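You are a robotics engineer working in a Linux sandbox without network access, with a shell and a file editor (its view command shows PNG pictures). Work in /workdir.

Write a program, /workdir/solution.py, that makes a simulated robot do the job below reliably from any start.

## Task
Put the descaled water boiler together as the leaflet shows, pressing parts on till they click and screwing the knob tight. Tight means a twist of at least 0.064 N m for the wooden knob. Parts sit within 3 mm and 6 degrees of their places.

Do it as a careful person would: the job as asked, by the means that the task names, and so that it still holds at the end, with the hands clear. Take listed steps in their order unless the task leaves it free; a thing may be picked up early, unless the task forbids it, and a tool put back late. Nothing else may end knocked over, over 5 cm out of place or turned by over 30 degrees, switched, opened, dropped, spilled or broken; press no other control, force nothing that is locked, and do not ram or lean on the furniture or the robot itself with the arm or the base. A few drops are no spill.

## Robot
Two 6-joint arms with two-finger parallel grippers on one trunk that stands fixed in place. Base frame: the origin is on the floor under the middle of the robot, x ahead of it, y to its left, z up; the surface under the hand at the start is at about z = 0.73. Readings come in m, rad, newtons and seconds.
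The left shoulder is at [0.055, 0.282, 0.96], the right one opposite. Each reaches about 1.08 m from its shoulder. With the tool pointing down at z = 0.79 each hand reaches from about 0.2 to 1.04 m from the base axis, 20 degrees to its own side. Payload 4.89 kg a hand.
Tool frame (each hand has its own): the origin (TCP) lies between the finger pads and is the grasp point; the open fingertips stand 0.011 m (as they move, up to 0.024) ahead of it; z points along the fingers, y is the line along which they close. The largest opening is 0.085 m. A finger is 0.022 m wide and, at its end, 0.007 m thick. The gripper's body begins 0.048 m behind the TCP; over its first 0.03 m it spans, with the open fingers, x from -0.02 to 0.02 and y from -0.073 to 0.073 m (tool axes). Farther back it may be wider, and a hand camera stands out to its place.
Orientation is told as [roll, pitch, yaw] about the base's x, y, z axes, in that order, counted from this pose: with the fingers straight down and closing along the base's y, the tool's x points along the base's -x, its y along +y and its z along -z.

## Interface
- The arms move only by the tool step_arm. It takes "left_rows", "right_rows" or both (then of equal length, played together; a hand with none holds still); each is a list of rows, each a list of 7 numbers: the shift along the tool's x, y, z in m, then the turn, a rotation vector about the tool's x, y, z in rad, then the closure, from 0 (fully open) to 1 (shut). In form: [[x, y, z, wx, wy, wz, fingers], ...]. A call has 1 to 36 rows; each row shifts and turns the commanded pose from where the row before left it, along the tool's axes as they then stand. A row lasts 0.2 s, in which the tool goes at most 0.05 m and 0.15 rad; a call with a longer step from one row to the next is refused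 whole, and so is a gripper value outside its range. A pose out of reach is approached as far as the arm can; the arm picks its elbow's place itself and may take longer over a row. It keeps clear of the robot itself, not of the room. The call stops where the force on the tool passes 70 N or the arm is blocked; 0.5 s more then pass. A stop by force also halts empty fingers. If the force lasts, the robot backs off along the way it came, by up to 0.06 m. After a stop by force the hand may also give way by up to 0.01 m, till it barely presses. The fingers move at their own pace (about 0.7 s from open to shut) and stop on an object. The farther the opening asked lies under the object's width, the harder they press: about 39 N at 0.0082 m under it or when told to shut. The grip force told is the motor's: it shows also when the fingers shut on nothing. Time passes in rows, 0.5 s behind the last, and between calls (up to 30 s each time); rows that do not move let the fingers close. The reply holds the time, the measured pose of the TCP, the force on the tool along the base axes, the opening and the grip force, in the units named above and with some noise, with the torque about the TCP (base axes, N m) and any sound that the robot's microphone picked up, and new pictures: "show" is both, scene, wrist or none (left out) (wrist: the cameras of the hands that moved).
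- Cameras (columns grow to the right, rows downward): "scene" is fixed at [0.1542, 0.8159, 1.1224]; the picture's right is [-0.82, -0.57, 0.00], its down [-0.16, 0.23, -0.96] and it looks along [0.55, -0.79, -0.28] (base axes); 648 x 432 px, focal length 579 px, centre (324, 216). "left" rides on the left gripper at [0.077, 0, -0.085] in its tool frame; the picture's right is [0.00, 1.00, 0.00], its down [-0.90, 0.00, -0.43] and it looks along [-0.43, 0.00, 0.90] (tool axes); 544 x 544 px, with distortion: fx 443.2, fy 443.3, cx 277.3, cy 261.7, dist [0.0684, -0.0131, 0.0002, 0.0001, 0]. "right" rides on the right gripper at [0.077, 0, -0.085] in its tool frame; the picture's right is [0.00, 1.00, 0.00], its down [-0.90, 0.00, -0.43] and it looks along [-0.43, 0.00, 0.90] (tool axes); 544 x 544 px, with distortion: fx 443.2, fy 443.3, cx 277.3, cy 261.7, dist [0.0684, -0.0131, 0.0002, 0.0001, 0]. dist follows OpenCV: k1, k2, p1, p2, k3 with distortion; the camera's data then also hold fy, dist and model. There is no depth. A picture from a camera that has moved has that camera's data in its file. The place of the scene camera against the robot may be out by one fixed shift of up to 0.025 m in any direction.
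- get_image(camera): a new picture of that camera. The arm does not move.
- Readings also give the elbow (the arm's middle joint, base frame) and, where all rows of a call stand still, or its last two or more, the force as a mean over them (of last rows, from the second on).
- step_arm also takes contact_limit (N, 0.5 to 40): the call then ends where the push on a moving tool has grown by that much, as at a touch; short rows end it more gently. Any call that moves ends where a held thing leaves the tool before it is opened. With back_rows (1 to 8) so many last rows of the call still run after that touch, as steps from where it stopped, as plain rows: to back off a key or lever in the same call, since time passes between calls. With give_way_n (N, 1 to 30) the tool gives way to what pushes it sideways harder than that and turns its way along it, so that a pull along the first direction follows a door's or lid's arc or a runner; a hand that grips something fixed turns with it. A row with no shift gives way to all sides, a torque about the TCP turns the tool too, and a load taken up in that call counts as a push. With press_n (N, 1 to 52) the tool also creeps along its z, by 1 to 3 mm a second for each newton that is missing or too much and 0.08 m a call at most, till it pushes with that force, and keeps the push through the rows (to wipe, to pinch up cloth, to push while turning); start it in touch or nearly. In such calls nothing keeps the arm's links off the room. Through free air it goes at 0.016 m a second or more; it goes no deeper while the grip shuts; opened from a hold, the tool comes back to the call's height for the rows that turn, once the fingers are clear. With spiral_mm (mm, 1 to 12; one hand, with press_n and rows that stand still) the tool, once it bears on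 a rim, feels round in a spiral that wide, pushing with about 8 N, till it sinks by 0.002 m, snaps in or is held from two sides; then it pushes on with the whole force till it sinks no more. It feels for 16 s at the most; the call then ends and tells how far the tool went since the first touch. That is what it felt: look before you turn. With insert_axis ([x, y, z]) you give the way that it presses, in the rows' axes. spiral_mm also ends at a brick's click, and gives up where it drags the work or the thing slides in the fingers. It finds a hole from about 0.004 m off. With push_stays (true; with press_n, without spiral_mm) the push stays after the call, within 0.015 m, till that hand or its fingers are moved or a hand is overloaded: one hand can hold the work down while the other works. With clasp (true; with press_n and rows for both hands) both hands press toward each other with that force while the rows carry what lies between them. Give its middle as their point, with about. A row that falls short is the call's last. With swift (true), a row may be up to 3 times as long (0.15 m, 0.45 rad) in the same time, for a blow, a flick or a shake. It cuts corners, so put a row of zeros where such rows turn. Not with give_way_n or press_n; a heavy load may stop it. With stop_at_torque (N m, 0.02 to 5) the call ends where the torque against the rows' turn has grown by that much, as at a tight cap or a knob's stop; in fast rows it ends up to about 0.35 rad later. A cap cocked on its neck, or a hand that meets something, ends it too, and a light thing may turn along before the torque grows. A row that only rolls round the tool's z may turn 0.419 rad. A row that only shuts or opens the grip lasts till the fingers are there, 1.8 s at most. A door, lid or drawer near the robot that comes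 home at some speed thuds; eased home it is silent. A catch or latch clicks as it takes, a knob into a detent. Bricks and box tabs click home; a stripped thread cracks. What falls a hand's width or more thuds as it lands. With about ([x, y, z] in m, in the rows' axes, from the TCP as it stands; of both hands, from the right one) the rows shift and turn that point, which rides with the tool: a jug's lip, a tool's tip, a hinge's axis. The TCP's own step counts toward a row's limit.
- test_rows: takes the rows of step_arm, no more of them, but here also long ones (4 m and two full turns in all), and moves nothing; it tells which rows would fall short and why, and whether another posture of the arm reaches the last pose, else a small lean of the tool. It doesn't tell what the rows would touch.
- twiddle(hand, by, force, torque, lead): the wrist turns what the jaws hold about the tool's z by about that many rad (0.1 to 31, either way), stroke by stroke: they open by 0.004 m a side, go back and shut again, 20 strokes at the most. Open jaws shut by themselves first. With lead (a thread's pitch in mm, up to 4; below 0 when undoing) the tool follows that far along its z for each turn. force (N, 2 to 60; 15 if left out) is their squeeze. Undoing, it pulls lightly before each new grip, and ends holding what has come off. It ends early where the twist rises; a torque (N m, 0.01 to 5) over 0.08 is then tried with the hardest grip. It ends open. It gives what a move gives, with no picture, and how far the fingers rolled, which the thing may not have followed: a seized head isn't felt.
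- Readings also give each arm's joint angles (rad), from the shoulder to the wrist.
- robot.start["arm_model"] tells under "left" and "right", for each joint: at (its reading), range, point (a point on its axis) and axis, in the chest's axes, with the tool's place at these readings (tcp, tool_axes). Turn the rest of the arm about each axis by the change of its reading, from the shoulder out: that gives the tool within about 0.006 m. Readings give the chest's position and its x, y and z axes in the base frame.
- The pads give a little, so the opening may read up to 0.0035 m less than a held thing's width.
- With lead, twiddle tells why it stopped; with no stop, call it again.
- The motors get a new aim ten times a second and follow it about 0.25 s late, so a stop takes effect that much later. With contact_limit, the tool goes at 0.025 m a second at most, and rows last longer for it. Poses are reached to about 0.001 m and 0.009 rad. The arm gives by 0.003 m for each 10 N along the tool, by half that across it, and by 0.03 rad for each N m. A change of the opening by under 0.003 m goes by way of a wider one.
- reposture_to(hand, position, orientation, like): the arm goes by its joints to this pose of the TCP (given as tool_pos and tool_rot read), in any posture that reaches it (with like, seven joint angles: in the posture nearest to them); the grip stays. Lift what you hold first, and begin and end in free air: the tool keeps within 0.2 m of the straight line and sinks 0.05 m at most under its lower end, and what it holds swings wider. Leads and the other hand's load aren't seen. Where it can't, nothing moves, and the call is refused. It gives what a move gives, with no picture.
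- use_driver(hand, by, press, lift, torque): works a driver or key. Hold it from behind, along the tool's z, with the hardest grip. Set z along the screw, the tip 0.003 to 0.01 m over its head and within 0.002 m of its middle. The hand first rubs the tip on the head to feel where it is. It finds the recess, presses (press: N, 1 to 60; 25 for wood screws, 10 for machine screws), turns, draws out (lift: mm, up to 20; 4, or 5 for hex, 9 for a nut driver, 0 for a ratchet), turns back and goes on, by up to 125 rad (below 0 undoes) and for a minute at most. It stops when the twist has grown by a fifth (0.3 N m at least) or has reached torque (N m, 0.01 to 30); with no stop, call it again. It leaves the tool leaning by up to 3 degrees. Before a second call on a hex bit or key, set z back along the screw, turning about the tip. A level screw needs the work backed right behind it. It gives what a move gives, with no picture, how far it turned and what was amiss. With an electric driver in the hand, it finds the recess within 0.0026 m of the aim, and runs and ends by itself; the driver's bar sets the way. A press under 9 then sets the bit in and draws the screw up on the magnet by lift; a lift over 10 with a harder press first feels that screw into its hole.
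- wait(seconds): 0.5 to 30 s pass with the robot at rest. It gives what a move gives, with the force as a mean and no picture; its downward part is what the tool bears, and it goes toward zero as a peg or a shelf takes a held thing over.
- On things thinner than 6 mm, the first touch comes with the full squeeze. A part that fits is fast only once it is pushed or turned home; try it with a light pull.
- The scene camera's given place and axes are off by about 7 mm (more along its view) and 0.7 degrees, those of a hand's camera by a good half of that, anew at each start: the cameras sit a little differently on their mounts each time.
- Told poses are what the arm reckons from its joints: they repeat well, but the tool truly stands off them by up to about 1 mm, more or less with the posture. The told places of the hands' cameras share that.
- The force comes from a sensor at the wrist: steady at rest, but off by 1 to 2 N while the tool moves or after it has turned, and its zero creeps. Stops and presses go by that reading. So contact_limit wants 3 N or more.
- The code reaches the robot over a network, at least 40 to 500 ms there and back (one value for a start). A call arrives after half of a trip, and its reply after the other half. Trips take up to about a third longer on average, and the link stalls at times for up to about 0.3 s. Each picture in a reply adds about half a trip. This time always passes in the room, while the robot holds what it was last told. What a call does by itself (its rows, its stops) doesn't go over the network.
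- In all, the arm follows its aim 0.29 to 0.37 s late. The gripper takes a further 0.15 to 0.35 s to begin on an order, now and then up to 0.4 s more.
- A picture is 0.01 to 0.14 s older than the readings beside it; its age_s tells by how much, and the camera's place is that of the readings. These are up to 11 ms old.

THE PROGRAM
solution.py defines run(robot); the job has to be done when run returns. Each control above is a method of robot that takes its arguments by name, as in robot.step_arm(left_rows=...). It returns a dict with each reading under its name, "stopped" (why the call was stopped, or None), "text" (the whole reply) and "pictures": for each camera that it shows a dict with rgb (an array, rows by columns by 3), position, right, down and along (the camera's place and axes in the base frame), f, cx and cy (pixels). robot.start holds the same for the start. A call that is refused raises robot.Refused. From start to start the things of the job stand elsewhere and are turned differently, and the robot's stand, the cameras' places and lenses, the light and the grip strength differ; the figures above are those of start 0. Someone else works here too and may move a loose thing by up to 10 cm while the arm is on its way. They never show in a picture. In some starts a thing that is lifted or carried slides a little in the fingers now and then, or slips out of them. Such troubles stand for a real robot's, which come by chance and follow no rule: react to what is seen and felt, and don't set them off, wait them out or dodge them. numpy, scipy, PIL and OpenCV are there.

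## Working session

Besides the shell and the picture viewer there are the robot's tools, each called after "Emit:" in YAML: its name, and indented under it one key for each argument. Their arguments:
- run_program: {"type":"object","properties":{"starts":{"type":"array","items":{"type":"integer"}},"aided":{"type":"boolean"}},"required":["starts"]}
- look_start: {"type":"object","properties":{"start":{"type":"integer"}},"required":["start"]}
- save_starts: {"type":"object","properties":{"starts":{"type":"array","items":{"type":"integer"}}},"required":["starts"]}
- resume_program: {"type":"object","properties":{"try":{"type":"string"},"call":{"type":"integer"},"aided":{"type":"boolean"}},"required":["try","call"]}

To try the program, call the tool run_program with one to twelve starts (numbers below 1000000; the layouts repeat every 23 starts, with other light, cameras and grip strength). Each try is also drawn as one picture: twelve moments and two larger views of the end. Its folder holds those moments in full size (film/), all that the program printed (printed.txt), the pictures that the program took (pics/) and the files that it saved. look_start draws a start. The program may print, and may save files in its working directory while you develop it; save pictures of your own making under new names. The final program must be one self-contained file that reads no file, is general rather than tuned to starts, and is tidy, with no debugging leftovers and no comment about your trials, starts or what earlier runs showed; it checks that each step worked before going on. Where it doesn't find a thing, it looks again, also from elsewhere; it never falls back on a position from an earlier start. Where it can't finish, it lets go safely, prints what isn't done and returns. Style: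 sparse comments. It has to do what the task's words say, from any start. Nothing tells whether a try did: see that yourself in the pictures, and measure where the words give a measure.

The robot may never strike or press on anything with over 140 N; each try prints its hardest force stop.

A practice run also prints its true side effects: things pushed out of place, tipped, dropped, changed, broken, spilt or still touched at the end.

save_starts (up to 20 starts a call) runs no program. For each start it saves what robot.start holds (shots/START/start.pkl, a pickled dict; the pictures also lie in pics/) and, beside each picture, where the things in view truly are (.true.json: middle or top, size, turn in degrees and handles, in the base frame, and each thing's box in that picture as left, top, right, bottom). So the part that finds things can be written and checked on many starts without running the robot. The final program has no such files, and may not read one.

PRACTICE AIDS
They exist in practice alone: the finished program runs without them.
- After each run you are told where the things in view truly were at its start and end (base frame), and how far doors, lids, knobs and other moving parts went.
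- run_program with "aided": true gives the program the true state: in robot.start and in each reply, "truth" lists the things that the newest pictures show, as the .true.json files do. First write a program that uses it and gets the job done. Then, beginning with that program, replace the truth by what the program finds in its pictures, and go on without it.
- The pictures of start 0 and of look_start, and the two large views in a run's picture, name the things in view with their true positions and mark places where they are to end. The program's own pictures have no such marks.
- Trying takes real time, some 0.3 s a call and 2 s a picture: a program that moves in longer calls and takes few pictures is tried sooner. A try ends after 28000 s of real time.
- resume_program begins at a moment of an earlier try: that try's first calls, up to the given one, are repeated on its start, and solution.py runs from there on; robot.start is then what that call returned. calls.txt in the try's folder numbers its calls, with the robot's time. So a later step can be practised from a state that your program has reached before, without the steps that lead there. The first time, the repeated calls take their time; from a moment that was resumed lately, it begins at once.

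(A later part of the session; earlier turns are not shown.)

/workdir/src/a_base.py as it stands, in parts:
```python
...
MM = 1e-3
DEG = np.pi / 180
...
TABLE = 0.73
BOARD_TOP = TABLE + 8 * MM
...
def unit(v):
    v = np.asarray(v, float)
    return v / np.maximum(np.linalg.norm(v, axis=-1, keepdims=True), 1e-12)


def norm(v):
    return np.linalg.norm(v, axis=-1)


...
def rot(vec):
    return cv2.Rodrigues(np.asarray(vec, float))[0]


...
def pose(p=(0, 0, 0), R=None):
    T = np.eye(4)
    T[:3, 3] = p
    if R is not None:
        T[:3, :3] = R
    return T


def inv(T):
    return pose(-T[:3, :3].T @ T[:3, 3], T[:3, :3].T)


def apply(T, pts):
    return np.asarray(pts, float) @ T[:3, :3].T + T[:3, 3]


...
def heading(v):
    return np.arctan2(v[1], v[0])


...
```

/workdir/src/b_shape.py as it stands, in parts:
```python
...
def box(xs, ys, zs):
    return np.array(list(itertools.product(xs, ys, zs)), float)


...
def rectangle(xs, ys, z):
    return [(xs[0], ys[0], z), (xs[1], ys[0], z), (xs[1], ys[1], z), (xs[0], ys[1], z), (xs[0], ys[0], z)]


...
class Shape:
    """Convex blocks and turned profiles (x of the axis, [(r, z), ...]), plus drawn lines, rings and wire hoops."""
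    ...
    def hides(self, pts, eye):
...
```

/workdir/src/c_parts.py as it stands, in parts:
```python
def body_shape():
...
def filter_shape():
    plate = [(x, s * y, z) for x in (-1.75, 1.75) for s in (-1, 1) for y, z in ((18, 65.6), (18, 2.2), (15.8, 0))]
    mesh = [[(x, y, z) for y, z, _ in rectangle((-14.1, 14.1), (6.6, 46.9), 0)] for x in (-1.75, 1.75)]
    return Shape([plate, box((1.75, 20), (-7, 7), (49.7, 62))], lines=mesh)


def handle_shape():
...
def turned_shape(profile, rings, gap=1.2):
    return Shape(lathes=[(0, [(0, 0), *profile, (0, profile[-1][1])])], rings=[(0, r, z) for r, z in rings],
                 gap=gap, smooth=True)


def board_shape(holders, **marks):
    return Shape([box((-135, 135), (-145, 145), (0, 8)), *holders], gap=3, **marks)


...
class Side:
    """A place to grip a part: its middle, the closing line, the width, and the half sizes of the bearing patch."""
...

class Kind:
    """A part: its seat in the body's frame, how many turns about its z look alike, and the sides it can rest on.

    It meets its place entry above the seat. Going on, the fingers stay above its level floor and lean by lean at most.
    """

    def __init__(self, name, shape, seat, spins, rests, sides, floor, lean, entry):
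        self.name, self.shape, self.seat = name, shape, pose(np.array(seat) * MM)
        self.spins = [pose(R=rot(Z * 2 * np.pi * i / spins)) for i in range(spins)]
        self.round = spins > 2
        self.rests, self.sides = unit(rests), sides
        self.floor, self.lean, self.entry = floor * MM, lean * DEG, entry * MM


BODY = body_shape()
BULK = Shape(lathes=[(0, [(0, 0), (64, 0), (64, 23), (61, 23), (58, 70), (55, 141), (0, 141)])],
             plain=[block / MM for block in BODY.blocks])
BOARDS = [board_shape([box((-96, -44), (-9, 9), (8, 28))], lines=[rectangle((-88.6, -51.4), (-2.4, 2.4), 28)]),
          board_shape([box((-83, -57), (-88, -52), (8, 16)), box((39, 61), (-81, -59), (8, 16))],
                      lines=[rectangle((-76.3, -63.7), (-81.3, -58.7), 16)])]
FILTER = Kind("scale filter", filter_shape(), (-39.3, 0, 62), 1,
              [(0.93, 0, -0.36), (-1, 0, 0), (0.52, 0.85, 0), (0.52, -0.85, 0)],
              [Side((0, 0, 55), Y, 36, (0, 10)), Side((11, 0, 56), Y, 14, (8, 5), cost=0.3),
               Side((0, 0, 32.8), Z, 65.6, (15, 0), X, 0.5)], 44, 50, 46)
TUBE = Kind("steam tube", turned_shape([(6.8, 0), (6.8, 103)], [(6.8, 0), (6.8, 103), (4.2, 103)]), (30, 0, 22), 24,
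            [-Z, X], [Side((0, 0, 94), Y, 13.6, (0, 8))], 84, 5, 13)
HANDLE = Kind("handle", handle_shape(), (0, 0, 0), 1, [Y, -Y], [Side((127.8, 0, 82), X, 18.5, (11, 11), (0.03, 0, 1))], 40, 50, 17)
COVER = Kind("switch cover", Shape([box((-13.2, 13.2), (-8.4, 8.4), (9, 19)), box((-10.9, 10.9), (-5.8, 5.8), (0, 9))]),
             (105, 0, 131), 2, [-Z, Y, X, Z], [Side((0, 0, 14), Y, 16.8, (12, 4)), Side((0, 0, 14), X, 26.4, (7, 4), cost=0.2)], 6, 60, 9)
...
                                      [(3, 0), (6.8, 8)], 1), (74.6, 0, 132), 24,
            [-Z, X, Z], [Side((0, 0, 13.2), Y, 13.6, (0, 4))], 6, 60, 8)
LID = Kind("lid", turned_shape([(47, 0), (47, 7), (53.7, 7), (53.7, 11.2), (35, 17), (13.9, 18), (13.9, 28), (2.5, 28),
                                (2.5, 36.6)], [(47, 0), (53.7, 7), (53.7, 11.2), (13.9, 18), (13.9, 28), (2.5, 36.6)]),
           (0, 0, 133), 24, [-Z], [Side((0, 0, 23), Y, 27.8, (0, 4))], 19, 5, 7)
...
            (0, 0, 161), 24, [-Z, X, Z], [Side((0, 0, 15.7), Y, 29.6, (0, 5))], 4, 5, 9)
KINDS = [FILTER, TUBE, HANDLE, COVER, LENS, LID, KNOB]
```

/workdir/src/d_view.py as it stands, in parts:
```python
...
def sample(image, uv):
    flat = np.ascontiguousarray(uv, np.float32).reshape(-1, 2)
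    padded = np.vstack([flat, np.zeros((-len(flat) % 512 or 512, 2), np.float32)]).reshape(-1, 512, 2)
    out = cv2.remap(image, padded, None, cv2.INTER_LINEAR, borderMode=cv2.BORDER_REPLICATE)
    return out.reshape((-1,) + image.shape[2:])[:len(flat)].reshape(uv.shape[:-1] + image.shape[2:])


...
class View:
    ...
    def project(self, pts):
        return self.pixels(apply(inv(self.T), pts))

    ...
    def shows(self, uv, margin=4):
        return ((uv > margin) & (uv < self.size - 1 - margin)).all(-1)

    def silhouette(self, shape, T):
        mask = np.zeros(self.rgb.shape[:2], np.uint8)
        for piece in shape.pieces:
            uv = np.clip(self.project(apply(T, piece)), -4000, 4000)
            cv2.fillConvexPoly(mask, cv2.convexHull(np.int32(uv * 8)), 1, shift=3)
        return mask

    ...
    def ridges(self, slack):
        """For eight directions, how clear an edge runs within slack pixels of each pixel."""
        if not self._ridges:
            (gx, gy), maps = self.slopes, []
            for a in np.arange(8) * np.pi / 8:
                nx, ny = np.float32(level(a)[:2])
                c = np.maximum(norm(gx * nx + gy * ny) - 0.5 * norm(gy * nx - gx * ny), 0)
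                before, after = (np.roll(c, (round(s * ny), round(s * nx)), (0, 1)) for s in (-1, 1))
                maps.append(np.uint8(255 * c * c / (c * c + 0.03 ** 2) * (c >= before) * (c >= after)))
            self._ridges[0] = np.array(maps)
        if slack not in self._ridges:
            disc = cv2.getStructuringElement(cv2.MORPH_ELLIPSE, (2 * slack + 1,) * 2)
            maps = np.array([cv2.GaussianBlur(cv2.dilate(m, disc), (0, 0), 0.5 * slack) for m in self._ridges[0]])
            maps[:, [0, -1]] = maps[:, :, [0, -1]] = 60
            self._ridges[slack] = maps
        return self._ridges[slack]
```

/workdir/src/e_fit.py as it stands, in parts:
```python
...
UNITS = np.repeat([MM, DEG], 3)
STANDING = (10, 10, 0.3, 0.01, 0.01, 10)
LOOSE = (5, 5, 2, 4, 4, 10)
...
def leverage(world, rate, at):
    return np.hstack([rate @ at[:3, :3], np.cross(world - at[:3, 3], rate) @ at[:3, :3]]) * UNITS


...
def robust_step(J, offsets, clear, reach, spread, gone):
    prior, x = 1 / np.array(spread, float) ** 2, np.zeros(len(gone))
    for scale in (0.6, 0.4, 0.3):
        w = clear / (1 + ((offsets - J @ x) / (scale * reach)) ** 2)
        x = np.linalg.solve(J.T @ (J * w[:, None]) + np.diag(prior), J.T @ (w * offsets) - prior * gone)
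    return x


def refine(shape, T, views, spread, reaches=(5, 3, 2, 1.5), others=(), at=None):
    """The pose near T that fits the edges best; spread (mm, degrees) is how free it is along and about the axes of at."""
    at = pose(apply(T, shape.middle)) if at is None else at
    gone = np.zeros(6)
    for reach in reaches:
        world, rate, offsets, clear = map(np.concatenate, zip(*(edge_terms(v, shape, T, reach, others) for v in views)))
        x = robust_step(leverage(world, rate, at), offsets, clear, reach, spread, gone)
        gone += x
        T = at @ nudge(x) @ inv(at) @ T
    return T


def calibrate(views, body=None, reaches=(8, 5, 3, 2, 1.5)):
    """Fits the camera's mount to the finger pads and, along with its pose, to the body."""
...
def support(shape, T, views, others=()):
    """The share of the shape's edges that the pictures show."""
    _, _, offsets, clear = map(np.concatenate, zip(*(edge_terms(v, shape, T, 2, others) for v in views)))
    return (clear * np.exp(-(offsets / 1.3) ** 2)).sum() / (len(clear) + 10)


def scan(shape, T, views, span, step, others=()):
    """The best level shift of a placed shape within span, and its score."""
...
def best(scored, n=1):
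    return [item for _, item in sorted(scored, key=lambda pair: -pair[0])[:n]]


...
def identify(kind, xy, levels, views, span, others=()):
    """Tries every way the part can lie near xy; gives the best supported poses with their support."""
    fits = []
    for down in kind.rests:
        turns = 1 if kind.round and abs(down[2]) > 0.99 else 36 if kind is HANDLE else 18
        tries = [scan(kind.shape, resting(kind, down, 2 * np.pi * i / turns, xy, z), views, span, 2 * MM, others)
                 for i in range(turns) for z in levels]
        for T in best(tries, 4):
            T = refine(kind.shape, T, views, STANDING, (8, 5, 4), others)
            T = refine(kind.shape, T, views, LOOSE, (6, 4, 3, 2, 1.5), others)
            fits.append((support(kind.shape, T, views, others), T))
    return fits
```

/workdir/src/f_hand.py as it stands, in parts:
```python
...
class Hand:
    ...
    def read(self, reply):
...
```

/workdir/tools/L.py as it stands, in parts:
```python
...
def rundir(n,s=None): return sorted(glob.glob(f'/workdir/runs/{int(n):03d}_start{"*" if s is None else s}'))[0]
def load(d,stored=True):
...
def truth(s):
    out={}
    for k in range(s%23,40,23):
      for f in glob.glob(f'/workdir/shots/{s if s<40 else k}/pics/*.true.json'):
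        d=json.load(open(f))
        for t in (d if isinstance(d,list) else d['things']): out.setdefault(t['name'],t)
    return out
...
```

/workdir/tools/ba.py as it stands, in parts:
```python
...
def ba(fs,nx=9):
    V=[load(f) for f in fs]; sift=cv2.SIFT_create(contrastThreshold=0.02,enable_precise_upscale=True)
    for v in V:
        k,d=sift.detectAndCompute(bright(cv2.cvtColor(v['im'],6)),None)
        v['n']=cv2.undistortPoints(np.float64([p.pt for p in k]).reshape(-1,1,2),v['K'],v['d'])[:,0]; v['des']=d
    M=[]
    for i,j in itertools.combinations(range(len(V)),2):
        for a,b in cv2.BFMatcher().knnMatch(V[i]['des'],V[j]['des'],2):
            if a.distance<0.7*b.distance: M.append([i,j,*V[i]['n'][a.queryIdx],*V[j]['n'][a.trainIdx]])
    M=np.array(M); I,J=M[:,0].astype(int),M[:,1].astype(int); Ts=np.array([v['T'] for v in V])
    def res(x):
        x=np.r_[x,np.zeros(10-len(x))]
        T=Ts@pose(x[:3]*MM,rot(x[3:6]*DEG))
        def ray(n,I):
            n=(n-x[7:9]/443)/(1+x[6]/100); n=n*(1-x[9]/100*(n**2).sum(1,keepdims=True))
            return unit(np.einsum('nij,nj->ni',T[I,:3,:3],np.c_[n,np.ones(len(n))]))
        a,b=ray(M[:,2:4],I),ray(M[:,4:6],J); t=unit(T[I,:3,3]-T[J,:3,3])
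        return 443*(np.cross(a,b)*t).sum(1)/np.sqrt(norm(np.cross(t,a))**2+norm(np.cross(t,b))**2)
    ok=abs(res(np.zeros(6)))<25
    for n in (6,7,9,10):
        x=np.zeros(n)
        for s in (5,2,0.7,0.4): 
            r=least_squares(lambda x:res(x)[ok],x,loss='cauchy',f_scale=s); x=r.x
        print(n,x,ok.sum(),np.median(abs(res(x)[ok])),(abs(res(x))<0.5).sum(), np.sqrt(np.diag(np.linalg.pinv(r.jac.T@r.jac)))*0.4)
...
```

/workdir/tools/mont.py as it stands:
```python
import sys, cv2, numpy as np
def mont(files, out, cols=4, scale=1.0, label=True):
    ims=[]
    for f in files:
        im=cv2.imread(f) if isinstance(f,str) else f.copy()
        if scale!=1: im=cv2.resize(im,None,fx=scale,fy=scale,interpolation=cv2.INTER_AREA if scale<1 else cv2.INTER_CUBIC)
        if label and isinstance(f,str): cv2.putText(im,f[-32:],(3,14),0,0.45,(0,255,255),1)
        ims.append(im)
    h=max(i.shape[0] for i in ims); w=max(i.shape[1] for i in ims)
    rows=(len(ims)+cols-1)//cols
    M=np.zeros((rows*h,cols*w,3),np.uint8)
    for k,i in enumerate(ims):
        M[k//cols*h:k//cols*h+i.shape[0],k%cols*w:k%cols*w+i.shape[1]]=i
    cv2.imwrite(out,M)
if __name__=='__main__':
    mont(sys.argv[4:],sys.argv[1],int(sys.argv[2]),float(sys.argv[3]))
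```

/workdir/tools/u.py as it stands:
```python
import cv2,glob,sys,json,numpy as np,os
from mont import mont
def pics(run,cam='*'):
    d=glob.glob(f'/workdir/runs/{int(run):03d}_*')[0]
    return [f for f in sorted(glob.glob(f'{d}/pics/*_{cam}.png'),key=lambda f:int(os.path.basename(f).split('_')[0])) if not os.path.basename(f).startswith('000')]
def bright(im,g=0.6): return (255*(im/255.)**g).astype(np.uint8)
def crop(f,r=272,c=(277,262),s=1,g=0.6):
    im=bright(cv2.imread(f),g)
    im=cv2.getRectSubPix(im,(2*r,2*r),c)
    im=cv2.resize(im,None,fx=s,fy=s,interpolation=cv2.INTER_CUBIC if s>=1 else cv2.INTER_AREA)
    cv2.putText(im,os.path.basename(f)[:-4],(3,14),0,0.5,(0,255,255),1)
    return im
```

```bash
cd /workdir && python - <<'E'
s=open('src/c_parts.py').read()
s=s[:s.index('class Kind:')]+'''class Kind:
    """A part, in mm and degrees.

    seat: its place in the body's frame; it meets that place entry higher up, coming in from aside.
    spins: how many turns about its z look alike; rests: the sides it can lie on, handiest first.
    floor, lean: the lowest level of the fingers and the greatest lean of the tool while it goes on.
    press: where the fingertips press it home, if the grip cannot.
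    tint: log(red / green), log(blue / green), their leeway, and whether it is lighter or darker than its ground.
    """

    def __init__(self, name, shape, seat, entry, spins, rests, sides, floor, lean, tint, press=None, aside=0):
        self.name, self.shape, self.seat = name, shape, pose(np.array(seat) * MM)
        self.spins = [pose(R=rot(Z * 2 * np.pi * i / spins)) for i in range(spins)]
        self.round = spins > 2
        self.rests, self.sides, self.tint = unit(rests), sides, tint
        self.entry, self.aside, self.floor, self.lean = entry * MM, aside * MM, floor * MM, lean * DEG
        self.press = press and np.array(press) * MM
        self.size = np.median(np.ptp(shape.corners, axis=0))


BODY = body_shape()
BULK = Shape(lathes=[(0, [(0, 0), (64, 0), (64, 23), (61, 23), (58, 70), (55, 141), (0, 141)])],
             plain=[block / MM for block in BODY.blocks])
LID_BOARD = board_shape([box((-96, -44), (-9, 9), (8, 28))], lines=[rectangle((-88.6, -51.4), (-2.4, 2.4), 28)])
HANDLE_BOARD = board_shape([box((-83, -57), (-88, -52), (8, 16)), box((39, 61), (-81, -59), (8, 16))],
                           lines=[rectangle((-76.3, -63.7), (-81.3, -58.7), 16)])
PEG = np.array([-70, -89, 8]) * MM

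FILTER = Kind("scale filter", filter_shape(), seat=(-39.3, 0, 62), entry=46, spins=1,
              rests=[(0.93, 0, -0.36), -X, (0.52, 0.85, 0), (0.52, -0.85, 0)],
              sides=[Side((0, 0, 55), Y, 36, (0, 10)), Side((13, 0, 56), Y, 14, (6, 5), cost=0.3),
                     Side((0, 0, 32.8), Z, 65.6, (15, 0), X, 0.5)],
              floor=44, lean=50, tint=(-0.45, 0.38, 0.25, 0), press=(5.3, 0, 65.6))
TUBE = Kind("steam tube", turned_shape([(6.8, 0), (6.8, 103)], [(6.8, 0), (6.8, 103), (4.2, 103)]),
            seat=(30, 0, 23), entry=13, spins=24, rests=[-Z, X], sides=[Side((0, 0, 94), Y, 13.6, (0, 8))],
            floor=84, lean=5, tint=(0, -0.08, 0.16, 1))
HANDLE = Kind("handle", handle_shape(), seat=(0, 0, 0), entry=17, aside=28, spins=1, rests=[Y, -Y],
              sides=[Side((127.8, 0, 82), X, 19.5, (11, 11), (0.03, 0, 1))],
              floor=40, lean=50, tint=(-0.03, 0, 0.25, -1), press=(72, 0, 140))
COVER = Kind("switch cover", Shape([box((-13.2, 13.2), (-8.4, 8.4), (9, 19)), box((-10.9, 10.9), (-5.8, 5.8), (0, 9))]),
             seat=(105, 0, 131), entry=9, spins=2, rests=[-Z, Y, X, Z],
             sides=[Side((0, 0, 14), Y, 16.8, (12, 4)), Side((0, 0, 14), X, 26.4, (7, 4), cost=0.2)],
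             floor=7, lean=60, tint=(-0.03, 0, 0.16, 1), press=(0, 0, 19))
LENS = Kind("lamp lens", turned_shape([(3, 0), (3.5, 1), (3.5, 8), (6.8, 8), (6.8, 18.2), (5, 19.2), (2.5, 20)],
                                      [(3, 0), (6.8, 8)], 1),
            seat=(74.6, 0, 132), entry=8, spins=24, rests=[-Z, X, Z], sides=[Side((0, 0, 13.2), Y, 14, (0, 4))],
            floor=6, lean=60, tint=(0.8, -0.95, 0.45, 0), press=(0, 0, 20))
LID = Kind("lid", turned_shape([(47, 0), (47, 7), (53.7, 7), (53.7, 11.2), (35, 17), (13.9, 18), (13.9, 28), (2.5, 28),
                                (2.5, 36.6)], [(47, 0), (53.7, 7), (53.7, 11.2), (13.9, 18), (13.9, 28), (2.5, 36.6)]),
           seat=(0, 0, 133), entry=7, spins=24, rests=[-Z], sides=[Side((0, 0, 23), Y, 27.8, (0, 4))],
           floor=19, lean=5, tint=(-0.03, 0, 0.25, -1))
KNOB = Kind("knob", turned_shape([(9.8, 0), (10, 2), (14.8, 10), (14.8, 21.5), (14.2, 22.6)], [(2.9, 0), (14.2, 22.6)]),
            seat=(0, 0, 161), entry=9, spins=24, rests=[-Z, X, Z], sides=[Side((0, 0, 15.7), Y, 29.6, (0, 5))],
            floor=8, lean=5, tint=(0.34, -0.52, 0.16, 0))
KINDS = [FILTER, TUBE, HANDLE, COVER, LENS, LID, KNOB]
'''
open('src/c_parts.py','w').write(s)

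s=open('src/d_view.py').read()
s=s.replace("maps.append(np.uint8(255 * c * c / (c * c + 0.03 ** 2) * (c >= before) * (c >= after)))","maps.append(np.uint8(np.minimum(1000 * c, 255) * (c >= before) * (c >= after)))")
s=s.replace('''            maps = np.array([cv2.GaussianBlur(cv2.dilate(m, disc), (0, 0), 0.5 * slack) for m in self._ridges[0]])
''','''            clear = np.uint8(255 - 255 / (1 + (np.arange(256) / (20 + 8 * slack)) ** 2))
            maps = np.array([cv2.GaussianBlur(clear[cv2.dilate(m, disc)], (0, 0), 0.5 * slack) for m in self._ridges[0]])
''')
open('src/d_view.py','w').write(s)

s=open('src/e_fit.py').read()
s=s.replace("x = robust_step(leverage(world, rate, at), offsets, clear, reach, spread, gone)","x = robust_step(leverage(world, rate, at), offsets, clear / (1 + len(clear) / (80 * len(views))), reach, spread, gone)")
s=s.replace("views, span, 2 * MM, others)","views, span, max(2 * MM, span / 9), others)")
s+='''

# ---------------------------------------------------------------- finding things

def likeness(view, tint):
    """For each pixel, how well it matches a tint."""
    red, blue, leeway, lighter = tint
    rgb = cv2.blur(view.rgb, (3, 3))
    r, g, b = np.log(rgb.astype(np.float32) + 5).transpose(2, 0, 1)
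    like = np.exp(-((r - g - red) ** 2 + (b - g - blue) ** 2) / leeway ** 2)
    if lighter > 0:
        like *= np.clip((b - np.log(cv2.medianBlur(rgb[..., 2], 151) + np.float32(5))) / 0.3, 0, 1)
    if lighter < 0:
        like *= np.clip((np.percentile(g, 75) - g - 0.6) / 0.5, 0, 1)
    return like


def table_map(views, images, z, screens, step=3 * MM):
    """Points at height z and the mean of what the images show there (nan where unseen)."""
    pts = np.dstack(np.meshgrid(np.arange(0.25, 1.05, step), np.arange(-0.7, 0.7, step), z, indexing="ij"))
    total, count = np.zeros((2, *pts.shape[:2]))
    for view, image in zip(views, images):
        free = view.free.copy()
        for screen in screens:
            free[view.silhouette(*screen) > 0] = 0
        uv = view.project(pts)
        seen = view.shows(uv) & (sample(free, uv) > 0)
        total += sample(image, uv) * seen
        count += seen
    return pts, total / np.where(count > 0, count + 0.2, np.nan)


def peaks(pts, values, apart, count):
    top = (values == ndimage.maximum_filter(values, 2 * int(apart) + 1)) & (values > 0.04)
    return best(zip(values[top], pts[top]), count)


def candidates(kind, views, z, screens):
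    pts, like = table_map(views, [likeness(v, kind.tint) for v in views], z, screens)
    like, cells = np.nan_to_num(like), kind.size / (3 * MM)
    return peaks(pts, ndimage.gaussian_filter(like, 0.3 * cells) - ndimage.gaussian_filter(like, 0.9 * cells), cells, 8)


def seeing(views, point, screens, count=3):
    """The nearest views that show the point."""
    def shown(view):
        return view.shows(view.project(point), 15) and not any(
            shape.hides(apply(inv(T), [point]), apply(inv(T), view.eye))[0] for shape, T in (*screens, *view.screens))
    return best([(-norm(v.eye - point), v) for v in views if shown(v)], count)


def find_boards(views, screens):
    bluish = [np.clip(2 * likeness(v, (-0.1, 0.02, 0.25, 0)), 0, 1) * 2 - 1 for v in views]
    pts, like = table_map(views, bluish, BOARD_TOP, screens, 5 * MM)
    like, grid = np.float32(np.nan_to_num(like)), box(*[np.arange(-44, 45) * 5] * 2, [0])
    yaws, scores = np.arange(-44, 45, 2) * DEG, []
    for yaw in yaws:
        outside = (abs(grid @ rot(Z * yaw))[:, :2] - (135, 145)).max(1).reshape(89, 89)
        kernel = -np.clip(outside / 4, -1, 1) * (abs(outside) < 20)
        scores.append(cv2.filter2D(like, -1, kernel / abs(kernel).sum()))
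    spots = np.dstack([pts[..., :2], yaws[np.argmax(scores, 0)]])
    boards = []
    for x, y, yaw in peaks(spots, np.max(scores, 0), 50, 2):
        near = seeing(views, np.array([x, y, BOARD_TOP]), (), 4)
        T = refine(HANDLE_BOARD, pose((x, y, TABLE), rot(Z * yaw)), near, FLAT, (12, 8, 5, 3), screens)
        ways = [(shape, T @ pose(R=rot(Z * a))) for shape in (LID_BOARD, HANDLE_BOARD) for a in (0, np.pi)]
        boards += best([(support(*way, near, screens), way) for way in ways])
    return boards


def place_body(shape, T, views, others=()):
    """Finds the body's turn about an axis near T's; gives its support and pose."""
    tries = [scan(shape, T @ pose(R=rot(Z * a * DEG)), views, 2 * MM, 2 * MM, others) for a in range(0, 360, 5)]
    fits = [refine(shape, T, views, FLAT, others=others) for T in best(tries, 3)]
    return max(((support(shape, T, views, others), T) for T in fits), key=lambda pair: pair[0])


def find_body(shape, views, others=()):
    found = []
    for point in box(np.arange(0.44, 0.96, 0.08), np.arange(-0.28, 0.3, 0.08), [TABLE]):
        near = best([(-norm(v.project(point + 0.1 * Z) - v.size / 2), v) for v in views], 3)
        score, T = scan(shape, pose(point), near, 0.04, 4 * MM, others)
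        found.append((score, (T, near)))
    fits = [place_body(shape, refine(shape, T, near, FLAT, (6, 4), others), near, others) for T, near in best(found, 3)]
    return max(fits, key=lambda pair: pair[0])
'''
s=s.replace("STANDING = (10, 10, 0.3, 0.01, 0.01, 10)","FLAT = (10, 10, 0.01, 0.01, 0.01, 10)").replace("STANDING","FLAT")
open('src/e_fit.py','w').write(s)
E
cd tools && cat >> L.py <<'E'
NM=dict(zip(KINDS,['scale filter','steam tube','water boiler handle','switch cover','lamp lens','water boiler lid','wooden knob']))
E
cat > t5.py <<'E'
from L import *
for s in range(1,7):
    V=load(rundir(6,s))[:10]; t=truth(s); t0=time.time()
    for v in V: t.update(v.truth)
    for i in (0,1): calibrate(V[i:4:2],None,(30,20,12,8,5,3,2))
    a,B=find_body(BODY,V); print(s,'body',round(a,2),((B[:3,3]-t['water boiler body']['centre'])[:2]/MM).round(),round(heading(B[:3,0])/DEG)-t['water boiler body']['yaw'],round(time.time()-t0,1),end=' | ')
    scr=[(BULK,B)]
    for S,T in find_boards(V,scr):
        b=t['boiler lid board' if S is LID_BOARD else 'boiler handle board']; print(((T[:3,3]-b['centre'])[:2]/MM).round(),round(heading(T[:3,0])/DEG-90-b['yaw'],1),end=' ')
    print(round(time.time()-t0,1),end=' | ')
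    for k in KINDS:
        if k is TUBE: continue
        d=norm((np.array(candidates(k,V,TABLE+0.02,scr))-t[NM[k]]['centre'])[:,:2]); print(k.name[-5:],d.argmin(),round(d.min()/MM),end='; ')
    print(round(time.time()-t0,1))
E
python t5.py | sed 's/np.float64//g'
```

```text
1 body 0.65 [-1.  2.] 0.0 5.0 | [0. 1.] -0.6 [-1.  2.] 0.3 5.5 | ilter 0 19; andle 3 45; cover 2 3;  lens 0 2; lid 0 4; knob 0 2; 6.3
2 body 0.63 [-0. -1.] 0.0 4.6 | [ 1. -0.] -0.3 [-1.  1.] 0.1 5.0 | ilter 0 22; andle 2 45; cover 0 4;  lens 0 4; lid 0 11; knob 0 0; 5.7
3 body 0.7 [1. 1.] 0.0 4.3 | [ 1. -0.] 0.4 [1. 0.] -0.3 4.7 | ilter 0 20; andle 2 46; cover 6 417;  lens 0 1; lid 0 5; knob 0 3; 5.4
4 body 0.6 [0. 2.] 0.0 4.3 | [-3.  1.] 0.7 [-1. -0.] 0.1 4.6 | ilter 0 18; andle 2 37; cover 1 2;  lens 0 11; lid 0 14; knob 0 2; 5.3
5 body 0.69 [-0. -1.] 0.0 4.2 | [-1. -0.] 0.1 [ 1. -0.] -0.5 4.6 | ilter 0 20; andle 2 43; cover 0 4;  lens 0 1; lid 0 10; knob 0 0; 5.2
6 body 0.53 [2. 1.] -1.0 4.2 | [2. 1.] 0.0 [ 0. -1.] -0.6 4.6 | ilter 0 26; andle 2 48; cover 4 403;  lens 0 3; lid 0 8; knob 0 2; 5.2
```

```bash
cd /workdir/tools && cat > t6.py <<'E'
from L import *
ims=[]
for s in (3,6):
    V=load(rundir(6,s))[:10]; t=truth(s)
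    for v in V: t.update(v.truth)
    V[0].mount.offset,V[1].mount.offset,B=pickle.load(open(f'../v/cal{s}.pkl','rb')); scr=[(BULK,B)]
    im=np.dstack([np.nan_to_num(table_map(V,[np.float32(v.rgb[...,c]) for v in V],TABLE+.02,scr)[1]) for c in (2,1,0)]); ims.append(bright(np.uint8(im)))
    for k in (COVER,HANDLE):
        pts,l=table_map(V,[likeness(v,k.tint) for v in V],TABLE+.02,scr); im=cv2.cvtColor(np.uint8(np.nan_to_num(l)*255),cv2.COLOR_GRAY2BGR)
        c=(np.array(t[NM[k]]['centre'])-pts[0,0])/0.003; cv2.circle(im,(int(c[1]),int(c[0])),12,(0,0,255)); ims.append(im)
mont(ims,'../v/a.png',3)
E
python t6.py
```

```text
(no output)
```

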